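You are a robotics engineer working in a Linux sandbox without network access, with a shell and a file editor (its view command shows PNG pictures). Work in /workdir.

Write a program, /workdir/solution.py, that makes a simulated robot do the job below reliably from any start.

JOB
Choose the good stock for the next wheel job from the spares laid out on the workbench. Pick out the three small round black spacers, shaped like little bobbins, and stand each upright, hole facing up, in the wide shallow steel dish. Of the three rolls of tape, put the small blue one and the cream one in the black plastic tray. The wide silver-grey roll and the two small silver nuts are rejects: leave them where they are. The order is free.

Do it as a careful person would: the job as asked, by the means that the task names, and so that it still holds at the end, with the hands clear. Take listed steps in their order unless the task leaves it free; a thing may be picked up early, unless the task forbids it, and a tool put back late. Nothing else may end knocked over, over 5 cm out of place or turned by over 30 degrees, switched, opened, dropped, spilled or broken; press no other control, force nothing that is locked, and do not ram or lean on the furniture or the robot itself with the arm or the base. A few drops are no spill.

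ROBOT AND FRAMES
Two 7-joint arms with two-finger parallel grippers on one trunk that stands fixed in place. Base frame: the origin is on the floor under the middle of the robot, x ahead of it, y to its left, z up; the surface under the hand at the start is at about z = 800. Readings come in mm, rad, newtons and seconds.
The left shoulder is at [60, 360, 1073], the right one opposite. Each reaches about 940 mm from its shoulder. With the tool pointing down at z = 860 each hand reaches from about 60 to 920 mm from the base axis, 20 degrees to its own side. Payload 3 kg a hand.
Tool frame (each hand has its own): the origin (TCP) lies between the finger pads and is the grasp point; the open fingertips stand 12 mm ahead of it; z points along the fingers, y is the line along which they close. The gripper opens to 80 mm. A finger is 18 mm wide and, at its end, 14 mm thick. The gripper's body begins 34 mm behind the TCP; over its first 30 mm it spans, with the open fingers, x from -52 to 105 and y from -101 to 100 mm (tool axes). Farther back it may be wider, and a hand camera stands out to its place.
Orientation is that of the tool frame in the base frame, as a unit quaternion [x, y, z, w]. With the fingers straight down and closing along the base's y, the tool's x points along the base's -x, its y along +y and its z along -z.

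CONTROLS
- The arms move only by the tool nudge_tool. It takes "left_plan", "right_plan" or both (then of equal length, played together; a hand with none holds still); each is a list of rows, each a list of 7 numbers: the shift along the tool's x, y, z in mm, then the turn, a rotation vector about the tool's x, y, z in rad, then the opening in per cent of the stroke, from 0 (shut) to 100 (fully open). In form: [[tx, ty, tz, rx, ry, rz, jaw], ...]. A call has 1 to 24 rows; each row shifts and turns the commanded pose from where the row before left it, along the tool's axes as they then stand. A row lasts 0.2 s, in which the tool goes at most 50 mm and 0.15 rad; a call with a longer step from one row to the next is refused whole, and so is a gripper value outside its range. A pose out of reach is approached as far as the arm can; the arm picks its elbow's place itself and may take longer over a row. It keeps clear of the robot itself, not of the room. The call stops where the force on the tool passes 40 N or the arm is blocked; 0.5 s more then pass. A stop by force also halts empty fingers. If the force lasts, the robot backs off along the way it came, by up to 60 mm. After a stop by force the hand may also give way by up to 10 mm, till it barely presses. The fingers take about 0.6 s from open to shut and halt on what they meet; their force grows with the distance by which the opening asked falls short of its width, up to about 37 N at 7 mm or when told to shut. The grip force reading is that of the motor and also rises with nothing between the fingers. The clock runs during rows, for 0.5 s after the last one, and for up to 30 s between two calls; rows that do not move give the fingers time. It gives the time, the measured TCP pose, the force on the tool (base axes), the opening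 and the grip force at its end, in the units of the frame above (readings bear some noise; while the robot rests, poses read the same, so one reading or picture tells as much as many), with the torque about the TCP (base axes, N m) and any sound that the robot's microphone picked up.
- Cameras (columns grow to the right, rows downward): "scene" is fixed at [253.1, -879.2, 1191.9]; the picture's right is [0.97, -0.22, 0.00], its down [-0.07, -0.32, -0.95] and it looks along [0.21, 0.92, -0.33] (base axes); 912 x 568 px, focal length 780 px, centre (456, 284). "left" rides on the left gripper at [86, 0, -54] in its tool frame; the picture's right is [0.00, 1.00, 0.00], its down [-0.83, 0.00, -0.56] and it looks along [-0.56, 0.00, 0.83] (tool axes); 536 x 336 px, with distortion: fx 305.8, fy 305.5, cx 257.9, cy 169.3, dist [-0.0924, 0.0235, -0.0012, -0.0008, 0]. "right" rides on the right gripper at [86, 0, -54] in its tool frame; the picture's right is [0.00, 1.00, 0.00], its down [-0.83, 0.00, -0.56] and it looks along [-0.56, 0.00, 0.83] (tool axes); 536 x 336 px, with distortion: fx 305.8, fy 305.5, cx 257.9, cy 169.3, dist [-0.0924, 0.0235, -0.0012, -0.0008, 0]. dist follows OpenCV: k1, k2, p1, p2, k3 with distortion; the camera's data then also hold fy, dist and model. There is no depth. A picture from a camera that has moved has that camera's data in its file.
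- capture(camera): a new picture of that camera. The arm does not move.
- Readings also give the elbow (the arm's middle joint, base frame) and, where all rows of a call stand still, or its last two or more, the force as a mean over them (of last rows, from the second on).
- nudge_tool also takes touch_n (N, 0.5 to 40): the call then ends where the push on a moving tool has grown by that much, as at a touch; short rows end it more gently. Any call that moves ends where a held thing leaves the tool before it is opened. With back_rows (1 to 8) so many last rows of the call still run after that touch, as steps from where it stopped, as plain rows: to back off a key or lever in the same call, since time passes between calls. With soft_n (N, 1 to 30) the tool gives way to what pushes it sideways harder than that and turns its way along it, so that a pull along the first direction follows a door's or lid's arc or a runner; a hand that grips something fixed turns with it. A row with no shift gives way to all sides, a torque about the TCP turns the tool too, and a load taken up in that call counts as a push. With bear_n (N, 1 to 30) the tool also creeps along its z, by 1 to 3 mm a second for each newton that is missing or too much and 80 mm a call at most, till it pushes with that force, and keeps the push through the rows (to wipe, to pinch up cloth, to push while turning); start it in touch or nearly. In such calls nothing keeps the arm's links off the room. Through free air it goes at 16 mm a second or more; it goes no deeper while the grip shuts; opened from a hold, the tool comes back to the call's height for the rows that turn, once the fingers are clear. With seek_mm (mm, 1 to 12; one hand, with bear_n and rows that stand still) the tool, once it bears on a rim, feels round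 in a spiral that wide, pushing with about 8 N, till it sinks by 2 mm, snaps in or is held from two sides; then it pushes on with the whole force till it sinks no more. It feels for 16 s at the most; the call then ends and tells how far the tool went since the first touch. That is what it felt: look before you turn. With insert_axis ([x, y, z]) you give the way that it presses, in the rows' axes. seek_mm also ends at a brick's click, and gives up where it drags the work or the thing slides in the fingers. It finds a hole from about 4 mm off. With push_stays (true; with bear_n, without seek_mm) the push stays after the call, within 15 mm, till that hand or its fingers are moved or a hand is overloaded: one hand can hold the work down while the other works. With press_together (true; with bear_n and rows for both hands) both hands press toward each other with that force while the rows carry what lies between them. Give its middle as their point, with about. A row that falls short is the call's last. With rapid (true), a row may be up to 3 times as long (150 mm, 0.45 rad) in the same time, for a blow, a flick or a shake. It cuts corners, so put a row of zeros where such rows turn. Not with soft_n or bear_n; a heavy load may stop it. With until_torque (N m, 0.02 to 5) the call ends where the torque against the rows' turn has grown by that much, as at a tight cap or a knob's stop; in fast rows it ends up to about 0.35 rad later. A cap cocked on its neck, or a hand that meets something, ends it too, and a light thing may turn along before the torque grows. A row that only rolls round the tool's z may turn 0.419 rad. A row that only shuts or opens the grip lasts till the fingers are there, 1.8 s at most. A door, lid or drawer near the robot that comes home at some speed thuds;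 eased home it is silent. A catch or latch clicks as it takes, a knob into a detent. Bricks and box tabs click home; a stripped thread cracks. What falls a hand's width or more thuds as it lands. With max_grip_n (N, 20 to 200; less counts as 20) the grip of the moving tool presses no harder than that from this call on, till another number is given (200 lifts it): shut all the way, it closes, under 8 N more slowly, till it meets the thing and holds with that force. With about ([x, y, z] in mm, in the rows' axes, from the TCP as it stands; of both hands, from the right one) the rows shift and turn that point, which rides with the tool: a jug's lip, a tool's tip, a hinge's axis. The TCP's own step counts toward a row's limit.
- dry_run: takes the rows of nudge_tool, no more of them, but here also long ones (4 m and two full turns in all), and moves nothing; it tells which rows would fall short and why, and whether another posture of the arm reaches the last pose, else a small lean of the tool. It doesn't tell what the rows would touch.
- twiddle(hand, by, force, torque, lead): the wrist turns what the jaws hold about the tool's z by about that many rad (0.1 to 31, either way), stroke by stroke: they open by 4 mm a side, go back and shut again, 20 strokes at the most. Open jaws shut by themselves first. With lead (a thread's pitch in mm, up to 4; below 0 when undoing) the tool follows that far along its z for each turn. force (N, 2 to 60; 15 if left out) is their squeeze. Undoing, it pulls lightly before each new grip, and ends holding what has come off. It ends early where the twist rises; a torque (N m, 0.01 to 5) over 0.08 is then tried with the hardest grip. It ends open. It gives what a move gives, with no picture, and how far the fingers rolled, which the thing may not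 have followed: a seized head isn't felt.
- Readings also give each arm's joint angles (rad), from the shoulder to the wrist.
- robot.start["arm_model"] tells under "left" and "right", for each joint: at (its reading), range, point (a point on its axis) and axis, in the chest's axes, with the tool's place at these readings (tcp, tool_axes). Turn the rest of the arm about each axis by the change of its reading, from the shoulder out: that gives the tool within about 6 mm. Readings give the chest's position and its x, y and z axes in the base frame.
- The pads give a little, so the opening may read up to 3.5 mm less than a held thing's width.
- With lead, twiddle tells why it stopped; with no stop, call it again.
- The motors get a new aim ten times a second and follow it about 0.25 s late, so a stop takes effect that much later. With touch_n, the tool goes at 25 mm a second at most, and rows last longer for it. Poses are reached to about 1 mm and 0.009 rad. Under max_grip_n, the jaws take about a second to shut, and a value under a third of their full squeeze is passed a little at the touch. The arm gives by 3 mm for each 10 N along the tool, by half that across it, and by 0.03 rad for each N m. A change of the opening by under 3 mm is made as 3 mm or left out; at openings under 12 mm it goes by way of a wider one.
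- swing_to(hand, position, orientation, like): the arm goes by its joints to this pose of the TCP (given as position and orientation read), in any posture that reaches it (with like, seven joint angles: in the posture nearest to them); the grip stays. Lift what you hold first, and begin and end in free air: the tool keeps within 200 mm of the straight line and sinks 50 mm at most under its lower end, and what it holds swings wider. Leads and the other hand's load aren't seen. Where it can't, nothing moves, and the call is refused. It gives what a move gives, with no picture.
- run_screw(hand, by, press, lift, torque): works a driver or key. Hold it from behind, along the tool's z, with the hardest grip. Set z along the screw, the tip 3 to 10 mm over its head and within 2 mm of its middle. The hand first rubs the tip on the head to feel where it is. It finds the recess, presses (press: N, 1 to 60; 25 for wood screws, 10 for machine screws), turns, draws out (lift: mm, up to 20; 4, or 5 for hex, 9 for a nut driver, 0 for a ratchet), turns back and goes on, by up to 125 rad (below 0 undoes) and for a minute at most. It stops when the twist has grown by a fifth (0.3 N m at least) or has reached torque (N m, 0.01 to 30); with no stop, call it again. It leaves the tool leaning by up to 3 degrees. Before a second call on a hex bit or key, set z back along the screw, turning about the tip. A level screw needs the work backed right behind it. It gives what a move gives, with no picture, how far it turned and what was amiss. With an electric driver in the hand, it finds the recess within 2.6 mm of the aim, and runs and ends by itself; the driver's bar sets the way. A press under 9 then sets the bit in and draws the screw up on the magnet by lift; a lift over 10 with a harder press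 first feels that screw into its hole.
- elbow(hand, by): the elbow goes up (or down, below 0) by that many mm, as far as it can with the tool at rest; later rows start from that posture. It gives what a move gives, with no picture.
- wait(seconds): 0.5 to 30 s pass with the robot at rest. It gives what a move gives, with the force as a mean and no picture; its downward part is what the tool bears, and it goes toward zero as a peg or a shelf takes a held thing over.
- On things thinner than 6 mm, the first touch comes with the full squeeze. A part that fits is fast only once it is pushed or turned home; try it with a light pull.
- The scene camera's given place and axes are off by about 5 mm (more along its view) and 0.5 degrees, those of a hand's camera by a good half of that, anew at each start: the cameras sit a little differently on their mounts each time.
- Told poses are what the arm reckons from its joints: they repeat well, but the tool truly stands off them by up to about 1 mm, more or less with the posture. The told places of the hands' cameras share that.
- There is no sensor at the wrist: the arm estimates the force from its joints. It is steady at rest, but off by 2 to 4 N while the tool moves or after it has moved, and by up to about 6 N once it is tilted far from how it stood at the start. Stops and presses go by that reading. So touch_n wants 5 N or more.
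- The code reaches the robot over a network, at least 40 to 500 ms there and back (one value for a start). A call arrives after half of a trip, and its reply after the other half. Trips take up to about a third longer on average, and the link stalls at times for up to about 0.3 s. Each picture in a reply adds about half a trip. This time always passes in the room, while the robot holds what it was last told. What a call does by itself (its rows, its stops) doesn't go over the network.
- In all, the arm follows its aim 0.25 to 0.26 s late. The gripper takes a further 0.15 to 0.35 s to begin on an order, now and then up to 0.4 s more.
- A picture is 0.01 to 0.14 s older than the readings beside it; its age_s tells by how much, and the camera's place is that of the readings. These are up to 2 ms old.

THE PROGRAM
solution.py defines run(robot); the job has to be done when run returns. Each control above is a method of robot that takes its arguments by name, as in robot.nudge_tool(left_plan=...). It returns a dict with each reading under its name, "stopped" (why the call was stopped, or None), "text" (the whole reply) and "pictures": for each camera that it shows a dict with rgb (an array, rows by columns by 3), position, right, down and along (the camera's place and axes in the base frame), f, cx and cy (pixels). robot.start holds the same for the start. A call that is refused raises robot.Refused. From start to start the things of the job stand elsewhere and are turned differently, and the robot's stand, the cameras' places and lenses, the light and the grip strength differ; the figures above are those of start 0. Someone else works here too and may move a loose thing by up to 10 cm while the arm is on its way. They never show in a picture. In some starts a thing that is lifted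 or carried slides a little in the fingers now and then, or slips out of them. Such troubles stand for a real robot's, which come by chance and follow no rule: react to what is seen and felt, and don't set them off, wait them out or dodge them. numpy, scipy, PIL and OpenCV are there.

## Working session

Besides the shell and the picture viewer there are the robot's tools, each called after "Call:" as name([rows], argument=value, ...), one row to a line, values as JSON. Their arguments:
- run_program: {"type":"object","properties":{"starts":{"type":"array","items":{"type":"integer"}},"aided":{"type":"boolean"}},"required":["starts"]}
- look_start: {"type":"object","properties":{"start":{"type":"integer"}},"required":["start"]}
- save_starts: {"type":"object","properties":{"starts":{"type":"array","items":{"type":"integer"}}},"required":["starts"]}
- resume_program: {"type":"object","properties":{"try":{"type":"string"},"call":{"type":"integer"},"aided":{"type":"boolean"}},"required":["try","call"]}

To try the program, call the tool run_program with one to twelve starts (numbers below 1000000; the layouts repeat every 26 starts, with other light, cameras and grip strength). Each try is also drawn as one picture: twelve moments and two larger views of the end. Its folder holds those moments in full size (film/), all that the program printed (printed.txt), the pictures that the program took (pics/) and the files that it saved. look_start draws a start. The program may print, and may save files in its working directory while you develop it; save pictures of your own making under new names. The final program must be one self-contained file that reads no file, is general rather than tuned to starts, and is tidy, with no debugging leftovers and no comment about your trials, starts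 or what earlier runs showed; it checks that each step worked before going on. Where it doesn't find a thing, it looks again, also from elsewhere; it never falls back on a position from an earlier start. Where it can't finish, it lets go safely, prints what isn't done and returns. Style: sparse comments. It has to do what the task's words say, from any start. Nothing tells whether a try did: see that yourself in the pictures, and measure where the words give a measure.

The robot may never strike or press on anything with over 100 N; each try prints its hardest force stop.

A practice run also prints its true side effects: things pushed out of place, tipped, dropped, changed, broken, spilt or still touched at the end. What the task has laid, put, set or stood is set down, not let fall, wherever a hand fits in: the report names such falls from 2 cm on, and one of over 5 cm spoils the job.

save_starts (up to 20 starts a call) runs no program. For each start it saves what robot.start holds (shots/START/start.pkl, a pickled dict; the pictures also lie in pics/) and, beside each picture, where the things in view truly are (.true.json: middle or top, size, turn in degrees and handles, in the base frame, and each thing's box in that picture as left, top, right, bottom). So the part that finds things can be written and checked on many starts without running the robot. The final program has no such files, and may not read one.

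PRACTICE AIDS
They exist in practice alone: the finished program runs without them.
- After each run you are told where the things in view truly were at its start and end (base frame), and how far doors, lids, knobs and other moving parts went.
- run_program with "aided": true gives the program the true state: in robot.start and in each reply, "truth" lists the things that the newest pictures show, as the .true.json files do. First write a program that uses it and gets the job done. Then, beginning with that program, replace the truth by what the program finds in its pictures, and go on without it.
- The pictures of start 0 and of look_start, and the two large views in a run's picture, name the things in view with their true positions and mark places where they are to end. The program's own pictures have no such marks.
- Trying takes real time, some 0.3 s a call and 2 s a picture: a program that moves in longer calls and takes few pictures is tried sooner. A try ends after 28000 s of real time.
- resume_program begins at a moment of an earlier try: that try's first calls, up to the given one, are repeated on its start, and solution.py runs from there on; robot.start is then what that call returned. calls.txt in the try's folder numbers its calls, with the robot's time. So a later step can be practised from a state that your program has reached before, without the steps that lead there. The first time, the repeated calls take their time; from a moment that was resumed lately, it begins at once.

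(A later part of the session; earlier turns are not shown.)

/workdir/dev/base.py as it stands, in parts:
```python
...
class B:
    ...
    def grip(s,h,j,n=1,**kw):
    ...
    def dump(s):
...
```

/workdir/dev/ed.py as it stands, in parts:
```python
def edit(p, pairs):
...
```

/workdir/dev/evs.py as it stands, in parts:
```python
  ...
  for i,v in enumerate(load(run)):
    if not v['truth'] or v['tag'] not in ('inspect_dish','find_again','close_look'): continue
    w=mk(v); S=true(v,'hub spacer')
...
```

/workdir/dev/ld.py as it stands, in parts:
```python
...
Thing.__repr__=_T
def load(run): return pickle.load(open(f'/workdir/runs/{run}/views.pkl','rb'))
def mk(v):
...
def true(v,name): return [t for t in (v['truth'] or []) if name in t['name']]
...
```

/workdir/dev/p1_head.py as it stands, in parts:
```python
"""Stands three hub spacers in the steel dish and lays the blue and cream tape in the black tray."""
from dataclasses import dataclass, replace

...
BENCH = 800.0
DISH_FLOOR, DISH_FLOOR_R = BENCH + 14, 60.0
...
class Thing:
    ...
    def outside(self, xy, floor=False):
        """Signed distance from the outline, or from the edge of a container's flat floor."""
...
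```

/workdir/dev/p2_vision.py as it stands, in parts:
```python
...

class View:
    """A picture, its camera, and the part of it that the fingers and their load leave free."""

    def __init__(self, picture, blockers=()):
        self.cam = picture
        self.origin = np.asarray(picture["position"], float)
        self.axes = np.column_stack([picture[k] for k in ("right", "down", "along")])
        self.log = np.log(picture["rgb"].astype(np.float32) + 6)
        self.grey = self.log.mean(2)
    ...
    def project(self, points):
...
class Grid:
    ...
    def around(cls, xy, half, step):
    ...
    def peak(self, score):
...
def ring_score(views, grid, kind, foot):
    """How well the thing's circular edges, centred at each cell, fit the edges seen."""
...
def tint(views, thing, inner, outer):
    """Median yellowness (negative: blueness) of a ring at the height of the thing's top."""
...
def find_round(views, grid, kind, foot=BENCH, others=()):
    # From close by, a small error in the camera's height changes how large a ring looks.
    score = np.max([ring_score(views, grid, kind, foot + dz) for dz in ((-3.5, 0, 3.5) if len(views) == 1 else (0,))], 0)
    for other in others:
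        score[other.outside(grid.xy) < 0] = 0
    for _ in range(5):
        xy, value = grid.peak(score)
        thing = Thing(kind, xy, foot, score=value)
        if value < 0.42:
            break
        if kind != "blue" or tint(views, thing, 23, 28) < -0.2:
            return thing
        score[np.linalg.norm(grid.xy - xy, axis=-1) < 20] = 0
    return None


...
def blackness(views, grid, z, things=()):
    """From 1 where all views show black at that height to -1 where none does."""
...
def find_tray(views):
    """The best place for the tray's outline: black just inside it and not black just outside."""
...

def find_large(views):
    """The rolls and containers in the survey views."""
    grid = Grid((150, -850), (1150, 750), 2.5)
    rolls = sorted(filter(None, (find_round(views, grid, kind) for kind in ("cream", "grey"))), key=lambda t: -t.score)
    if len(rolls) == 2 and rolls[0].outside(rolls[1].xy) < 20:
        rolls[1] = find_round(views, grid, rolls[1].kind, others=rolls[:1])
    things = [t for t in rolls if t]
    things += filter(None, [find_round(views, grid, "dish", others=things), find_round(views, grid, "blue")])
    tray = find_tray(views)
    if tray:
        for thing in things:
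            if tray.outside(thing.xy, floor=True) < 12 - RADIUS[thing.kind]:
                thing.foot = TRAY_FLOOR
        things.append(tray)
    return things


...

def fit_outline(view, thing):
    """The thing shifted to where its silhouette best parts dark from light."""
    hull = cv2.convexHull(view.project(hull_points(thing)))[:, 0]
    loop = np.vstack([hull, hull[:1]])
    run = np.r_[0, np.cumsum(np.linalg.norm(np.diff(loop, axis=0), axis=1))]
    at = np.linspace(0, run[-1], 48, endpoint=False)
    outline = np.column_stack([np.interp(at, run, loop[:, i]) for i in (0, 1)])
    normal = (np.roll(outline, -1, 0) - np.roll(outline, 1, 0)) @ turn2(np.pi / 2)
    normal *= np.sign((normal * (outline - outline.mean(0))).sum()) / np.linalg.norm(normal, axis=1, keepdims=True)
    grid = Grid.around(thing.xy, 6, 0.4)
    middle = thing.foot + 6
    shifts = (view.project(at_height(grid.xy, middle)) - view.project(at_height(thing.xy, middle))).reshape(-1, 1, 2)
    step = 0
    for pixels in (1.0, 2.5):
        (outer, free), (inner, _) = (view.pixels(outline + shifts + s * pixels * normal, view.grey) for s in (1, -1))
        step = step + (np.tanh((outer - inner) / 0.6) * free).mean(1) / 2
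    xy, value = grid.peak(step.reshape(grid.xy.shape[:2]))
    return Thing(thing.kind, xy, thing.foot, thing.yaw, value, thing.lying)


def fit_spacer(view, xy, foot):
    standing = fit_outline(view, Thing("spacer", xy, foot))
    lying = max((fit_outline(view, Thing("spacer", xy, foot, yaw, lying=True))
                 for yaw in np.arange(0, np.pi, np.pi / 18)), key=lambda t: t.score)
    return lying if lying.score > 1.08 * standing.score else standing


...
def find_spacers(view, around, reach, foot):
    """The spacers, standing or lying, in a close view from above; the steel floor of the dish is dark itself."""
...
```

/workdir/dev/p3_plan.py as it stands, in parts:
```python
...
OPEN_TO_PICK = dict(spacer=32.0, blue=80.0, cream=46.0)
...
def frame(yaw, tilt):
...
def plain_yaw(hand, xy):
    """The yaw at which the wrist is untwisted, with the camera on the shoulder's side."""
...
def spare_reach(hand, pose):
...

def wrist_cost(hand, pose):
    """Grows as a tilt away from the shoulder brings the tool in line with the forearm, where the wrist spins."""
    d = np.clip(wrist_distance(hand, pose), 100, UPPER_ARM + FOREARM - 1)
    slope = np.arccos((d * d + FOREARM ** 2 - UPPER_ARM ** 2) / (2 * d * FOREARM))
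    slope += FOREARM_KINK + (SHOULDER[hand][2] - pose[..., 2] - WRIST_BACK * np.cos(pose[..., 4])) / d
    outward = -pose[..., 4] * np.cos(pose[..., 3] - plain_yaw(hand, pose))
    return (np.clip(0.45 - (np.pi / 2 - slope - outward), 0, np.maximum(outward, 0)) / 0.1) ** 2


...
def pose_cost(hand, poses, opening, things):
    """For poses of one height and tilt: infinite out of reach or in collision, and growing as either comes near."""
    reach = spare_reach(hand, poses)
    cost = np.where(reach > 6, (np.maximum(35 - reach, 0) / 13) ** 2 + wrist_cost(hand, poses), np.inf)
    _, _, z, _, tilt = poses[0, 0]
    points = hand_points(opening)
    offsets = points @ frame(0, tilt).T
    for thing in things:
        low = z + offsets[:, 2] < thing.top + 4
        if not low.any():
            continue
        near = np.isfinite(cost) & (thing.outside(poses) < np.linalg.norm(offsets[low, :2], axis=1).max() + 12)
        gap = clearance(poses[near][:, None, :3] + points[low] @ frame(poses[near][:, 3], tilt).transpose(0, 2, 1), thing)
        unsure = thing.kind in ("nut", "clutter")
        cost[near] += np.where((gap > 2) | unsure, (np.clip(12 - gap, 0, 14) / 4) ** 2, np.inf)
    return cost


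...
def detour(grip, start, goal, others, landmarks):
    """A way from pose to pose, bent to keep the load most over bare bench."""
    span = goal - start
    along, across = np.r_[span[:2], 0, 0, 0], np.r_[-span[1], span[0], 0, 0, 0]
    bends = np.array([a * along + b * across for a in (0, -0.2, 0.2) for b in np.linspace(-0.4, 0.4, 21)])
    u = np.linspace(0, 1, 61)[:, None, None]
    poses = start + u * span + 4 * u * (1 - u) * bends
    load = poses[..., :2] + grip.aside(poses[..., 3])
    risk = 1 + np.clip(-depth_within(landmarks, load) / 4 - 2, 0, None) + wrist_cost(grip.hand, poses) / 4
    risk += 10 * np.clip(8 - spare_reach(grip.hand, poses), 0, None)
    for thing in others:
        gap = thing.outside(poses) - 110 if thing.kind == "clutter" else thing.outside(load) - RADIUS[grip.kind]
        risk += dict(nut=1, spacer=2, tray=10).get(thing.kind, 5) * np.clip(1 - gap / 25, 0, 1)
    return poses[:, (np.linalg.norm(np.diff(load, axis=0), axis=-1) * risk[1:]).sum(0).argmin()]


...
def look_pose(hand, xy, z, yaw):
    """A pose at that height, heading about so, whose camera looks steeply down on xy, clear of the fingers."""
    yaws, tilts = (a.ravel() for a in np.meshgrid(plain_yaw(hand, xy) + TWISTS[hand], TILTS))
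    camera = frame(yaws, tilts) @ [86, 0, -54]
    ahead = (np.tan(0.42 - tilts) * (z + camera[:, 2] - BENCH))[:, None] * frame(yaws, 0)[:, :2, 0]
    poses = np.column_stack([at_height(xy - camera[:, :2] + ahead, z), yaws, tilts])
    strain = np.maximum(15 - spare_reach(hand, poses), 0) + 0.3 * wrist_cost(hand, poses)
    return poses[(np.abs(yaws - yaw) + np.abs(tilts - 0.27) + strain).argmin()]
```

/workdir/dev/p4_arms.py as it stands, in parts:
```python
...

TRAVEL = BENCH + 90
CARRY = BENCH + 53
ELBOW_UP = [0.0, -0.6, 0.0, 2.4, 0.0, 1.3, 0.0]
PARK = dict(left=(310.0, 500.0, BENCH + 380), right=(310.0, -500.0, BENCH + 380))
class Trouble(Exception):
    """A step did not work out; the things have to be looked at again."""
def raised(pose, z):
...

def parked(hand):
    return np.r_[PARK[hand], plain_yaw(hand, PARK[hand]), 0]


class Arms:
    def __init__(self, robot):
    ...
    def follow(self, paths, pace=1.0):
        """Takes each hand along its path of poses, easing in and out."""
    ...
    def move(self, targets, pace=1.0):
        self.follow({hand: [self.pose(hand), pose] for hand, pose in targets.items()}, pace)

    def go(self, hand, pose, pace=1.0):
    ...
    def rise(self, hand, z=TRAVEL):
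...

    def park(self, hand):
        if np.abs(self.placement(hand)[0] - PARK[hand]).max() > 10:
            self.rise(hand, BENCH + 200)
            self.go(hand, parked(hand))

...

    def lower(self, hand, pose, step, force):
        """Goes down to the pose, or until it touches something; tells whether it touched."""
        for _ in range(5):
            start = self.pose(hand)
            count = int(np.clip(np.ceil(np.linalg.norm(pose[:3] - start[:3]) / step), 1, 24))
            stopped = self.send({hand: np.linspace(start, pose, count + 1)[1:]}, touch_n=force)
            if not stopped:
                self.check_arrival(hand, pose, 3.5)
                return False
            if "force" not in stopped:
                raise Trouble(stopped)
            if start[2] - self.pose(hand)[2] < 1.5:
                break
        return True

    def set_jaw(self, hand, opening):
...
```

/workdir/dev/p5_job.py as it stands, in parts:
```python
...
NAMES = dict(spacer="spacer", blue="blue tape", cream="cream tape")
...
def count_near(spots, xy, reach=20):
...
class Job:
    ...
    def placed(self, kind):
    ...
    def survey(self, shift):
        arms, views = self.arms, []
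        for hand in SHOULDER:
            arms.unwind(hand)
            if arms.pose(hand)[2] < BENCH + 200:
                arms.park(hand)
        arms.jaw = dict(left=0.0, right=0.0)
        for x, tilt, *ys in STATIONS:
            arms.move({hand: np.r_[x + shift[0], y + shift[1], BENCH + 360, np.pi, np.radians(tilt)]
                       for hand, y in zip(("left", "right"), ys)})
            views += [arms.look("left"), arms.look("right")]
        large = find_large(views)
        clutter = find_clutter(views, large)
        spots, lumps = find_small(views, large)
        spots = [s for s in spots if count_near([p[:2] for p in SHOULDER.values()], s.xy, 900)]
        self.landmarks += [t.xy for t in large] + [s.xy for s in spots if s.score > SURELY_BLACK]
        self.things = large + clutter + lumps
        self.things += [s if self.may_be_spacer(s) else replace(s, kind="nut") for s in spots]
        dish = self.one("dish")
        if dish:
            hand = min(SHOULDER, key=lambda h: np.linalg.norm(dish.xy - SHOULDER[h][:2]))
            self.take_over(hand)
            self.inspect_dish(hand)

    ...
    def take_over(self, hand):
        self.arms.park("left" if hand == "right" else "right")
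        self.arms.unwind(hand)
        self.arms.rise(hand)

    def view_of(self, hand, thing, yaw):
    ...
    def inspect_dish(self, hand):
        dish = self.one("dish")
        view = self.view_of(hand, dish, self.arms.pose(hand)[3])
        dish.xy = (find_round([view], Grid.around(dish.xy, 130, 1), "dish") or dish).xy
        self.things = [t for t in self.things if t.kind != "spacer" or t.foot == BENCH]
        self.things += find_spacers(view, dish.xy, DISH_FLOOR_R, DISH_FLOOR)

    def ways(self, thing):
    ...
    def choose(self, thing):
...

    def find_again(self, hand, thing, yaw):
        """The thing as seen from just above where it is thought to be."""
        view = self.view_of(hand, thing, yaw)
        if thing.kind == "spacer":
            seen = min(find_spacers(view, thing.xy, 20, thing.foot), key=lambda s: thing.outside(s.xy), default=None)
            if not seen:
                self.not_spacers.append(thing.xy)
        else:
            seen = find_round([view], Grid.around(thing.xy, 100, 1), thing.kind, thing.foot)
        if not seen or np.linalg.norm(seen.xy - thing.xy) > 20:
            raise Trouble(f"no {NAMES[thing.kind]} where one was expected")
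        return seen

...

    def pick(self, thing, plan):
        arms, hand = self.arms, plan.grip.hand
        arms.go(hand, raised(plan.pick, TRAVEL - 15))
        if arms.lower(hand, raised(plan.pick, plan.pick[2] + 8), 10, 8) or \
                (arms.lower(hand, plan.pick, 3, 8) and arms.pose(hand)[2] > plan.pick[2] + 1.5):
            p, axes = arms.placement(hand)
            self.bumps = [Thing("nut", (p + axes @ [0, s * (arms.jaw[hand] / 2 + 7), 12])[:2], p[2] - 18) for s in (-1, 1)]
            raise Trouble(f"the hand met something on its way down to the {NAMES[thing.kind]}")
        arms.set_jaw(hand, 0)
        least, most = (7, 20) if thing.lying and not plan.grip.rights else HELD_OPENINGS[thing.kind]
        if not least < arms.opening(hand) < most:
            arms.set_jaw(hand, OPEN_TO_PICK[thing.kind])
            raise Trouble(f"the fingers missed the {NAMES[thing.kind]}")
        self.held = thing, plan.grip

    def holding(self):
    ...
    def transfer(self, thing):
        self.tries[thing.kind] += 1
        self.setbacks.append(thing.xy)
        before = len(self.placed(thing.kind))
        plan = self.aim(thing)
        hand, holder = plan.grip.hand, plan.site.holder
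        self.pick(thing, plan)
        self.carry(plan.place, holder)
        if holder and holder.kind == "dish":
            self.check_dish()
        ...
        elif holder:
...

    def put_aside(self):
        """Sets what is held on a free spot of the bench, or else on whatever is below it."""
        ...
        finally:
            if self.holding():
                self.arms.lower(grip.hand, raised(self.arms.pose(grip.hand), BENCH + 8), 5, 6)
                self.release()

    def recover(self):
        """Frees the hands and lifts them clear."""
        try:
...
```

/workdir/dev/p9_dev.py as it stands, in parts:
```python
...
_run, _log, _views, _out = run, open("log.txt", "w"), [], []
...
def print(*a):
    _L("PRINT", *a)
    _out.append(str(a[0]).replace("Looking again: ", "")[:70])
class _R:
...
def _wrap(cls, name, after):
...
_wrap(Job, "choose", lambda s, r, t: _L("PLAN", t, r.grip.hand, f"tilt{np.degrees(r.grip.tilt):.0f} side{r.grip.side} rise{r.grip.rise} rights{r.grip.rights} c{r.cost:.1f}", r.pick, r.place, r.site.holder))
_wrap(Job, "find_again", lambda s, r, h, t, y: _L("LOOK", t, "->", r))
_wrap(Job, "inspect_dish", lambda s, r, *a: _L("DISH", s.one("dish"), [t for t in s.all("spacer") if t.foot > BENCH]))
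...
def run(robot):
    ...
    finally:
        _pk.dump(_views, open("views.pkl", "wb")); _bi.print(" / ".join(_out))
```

View /tmp/plot.png

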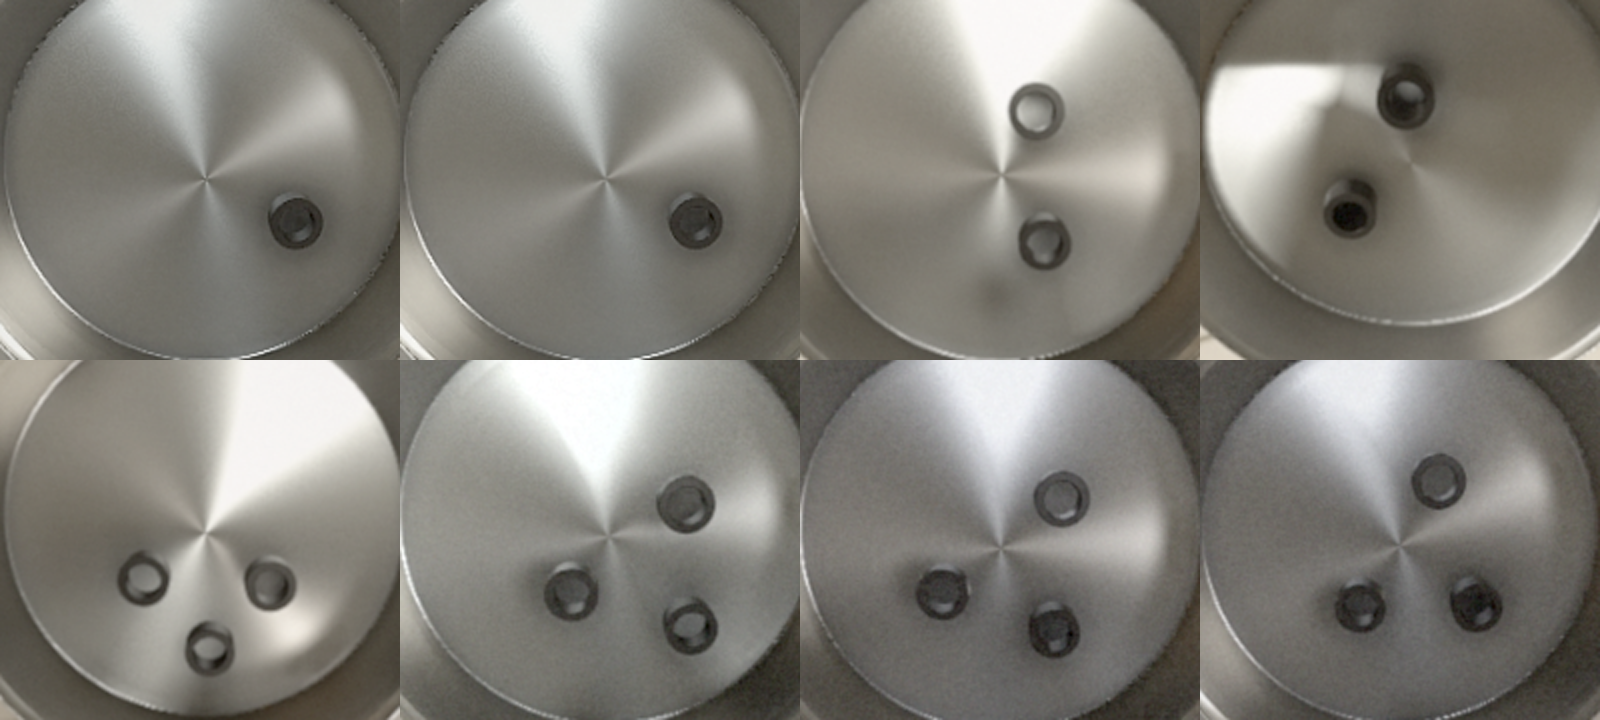

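```bash
cd /workdir; cat > /tmp/t.py <<'EOF'
exec(open('/workdir/dev/ld.py').read())
import glob
from multiprocessing import Pool
_hp=hull_points
def hull_points(t):
    p=_hp(t)
    return p[24:] if t.kind=='spacer' and t.yaw==-1 else p
def one(run):
    rows=[]
    for i,v in enumerate(load(run)):
        if v['tag']=='survey' or v['tag']=='check_dish' or not v['truth']: continue
        w=mk(v)
        for t in true(v,'hub spacer'):
            c=np.array(t['centre']); uv=w.project(c)
            if c[2]>825 or not(30<uv[0]<500 and 25<uv[1]<300) or not w.free[int(uv[1])+20,int(uv[0])]: continue
            ang=np.degrees(np.arctan2(np.linalg.norm((c-w.origin)[:2]),w.origin[2]-c[2]))
            if ang>32: continue
            foot=814 if c[2]>815 else 800
            a=fit_outline(w,Thing('spacer',c[:2],foot)); b=fit_outline(w,Thing('spacer',a.xy,foot,-1))
            l=max((fit_outline(w,Thing('spacer',a.xy,foot,y,lying=True)) for y in np.arange(0,np.pi,np.pi/18)),key=lambda t:t.score)
            rows.append((run,i,v['tag'][:4],foot,45<t['tilt']<135,round(ang),round(a.score,2),round(b.score,2),round(l.score,2)))
    return rows
runs=['006_start0','006_start1']+[p.split('/')[-1] for p in sorted(glob.glob('/workdir/runs/00[79]_*'))]
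with Pool(2) as P: rows=sum(P.map(one,runs),[])
pickle.dump(rows,open('/tmp/rows.pkl','wb'))
for r in rows:
    if r[4]: print(r, round(r[8]/max(r[6],r[7]),2))
for foot in (800,814):
  for lo,hi in ((0,10),(10,15),(15,20),(20,33)):
    R=np.array([r[6:] for r in rows if not r[4] and r[3]==foot and lo<=r[5]<hi])
    if len(R): print(foot,lo,hi,len(R),'lying/hull max',(R[:,2]/R[:,0]).max().round(2),'lying/best',np.percentile(R[:,2]/R[:,:2].max(1),[50,90,100]).round(2),'min best',R[:,:2].max(1).min())
EOF
time python3 /tmp/t.py
```

```text
('006_start0', 83, 'clos', 800, True, 16, 0.58, 0.59, 0.82) 1.39
('006_start0', 84, 'clos', 800, True, 18, 0.57, 0.59, 0.83) 1.41
('007_start1', 42, 'find', 800, True, 10, 0.59, 0.64, 0.81) 1.27
('007_start1', 43, 'find', 800, True, 25, 0.61, 0.81, 0.83) 1.02
('009_start9', 32, 'find', 800, True, 10, 0.54, 0.63, 0.81) 1.29
('009_start9', 33, 'find', 800, True, 10, 0.6, 0.66, 0.73) 1.11
800 0 10 31 lying/hull max 0.96 lying/best [0.72 0.78 0.86] min best 0.84
800 10 15 15 lying/hull max 0.87 lying/best [0.72 0.74 0.79] min best 0.87
800 15 20 12 lying/hull max 0.95 lying/best [0.84 0.88 0.89] min best 0.86
800 20 33 11 lying/hull max 1.12 lying/best [0.91 0.99 0.99] min best 0.67
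814 0 10 115 lying/hull max 0.95 lying/best [0.6  0.66 0.72] min best 0.69
814 10 15 144 lying/hull max 1.17 lying/best [0.72 0.86 0.95] min best 0.63
814 15 20 110 lying/hull max 1.27 lying/best [0.87 0.92 0.98] min best 0.63
814 20 33 83 lying/hull max 1.24 lying/best [0.91 1.04 1.12] min best 0.57
real	0m29.626s
user	0m42.297s
sys	0m0.779s
```

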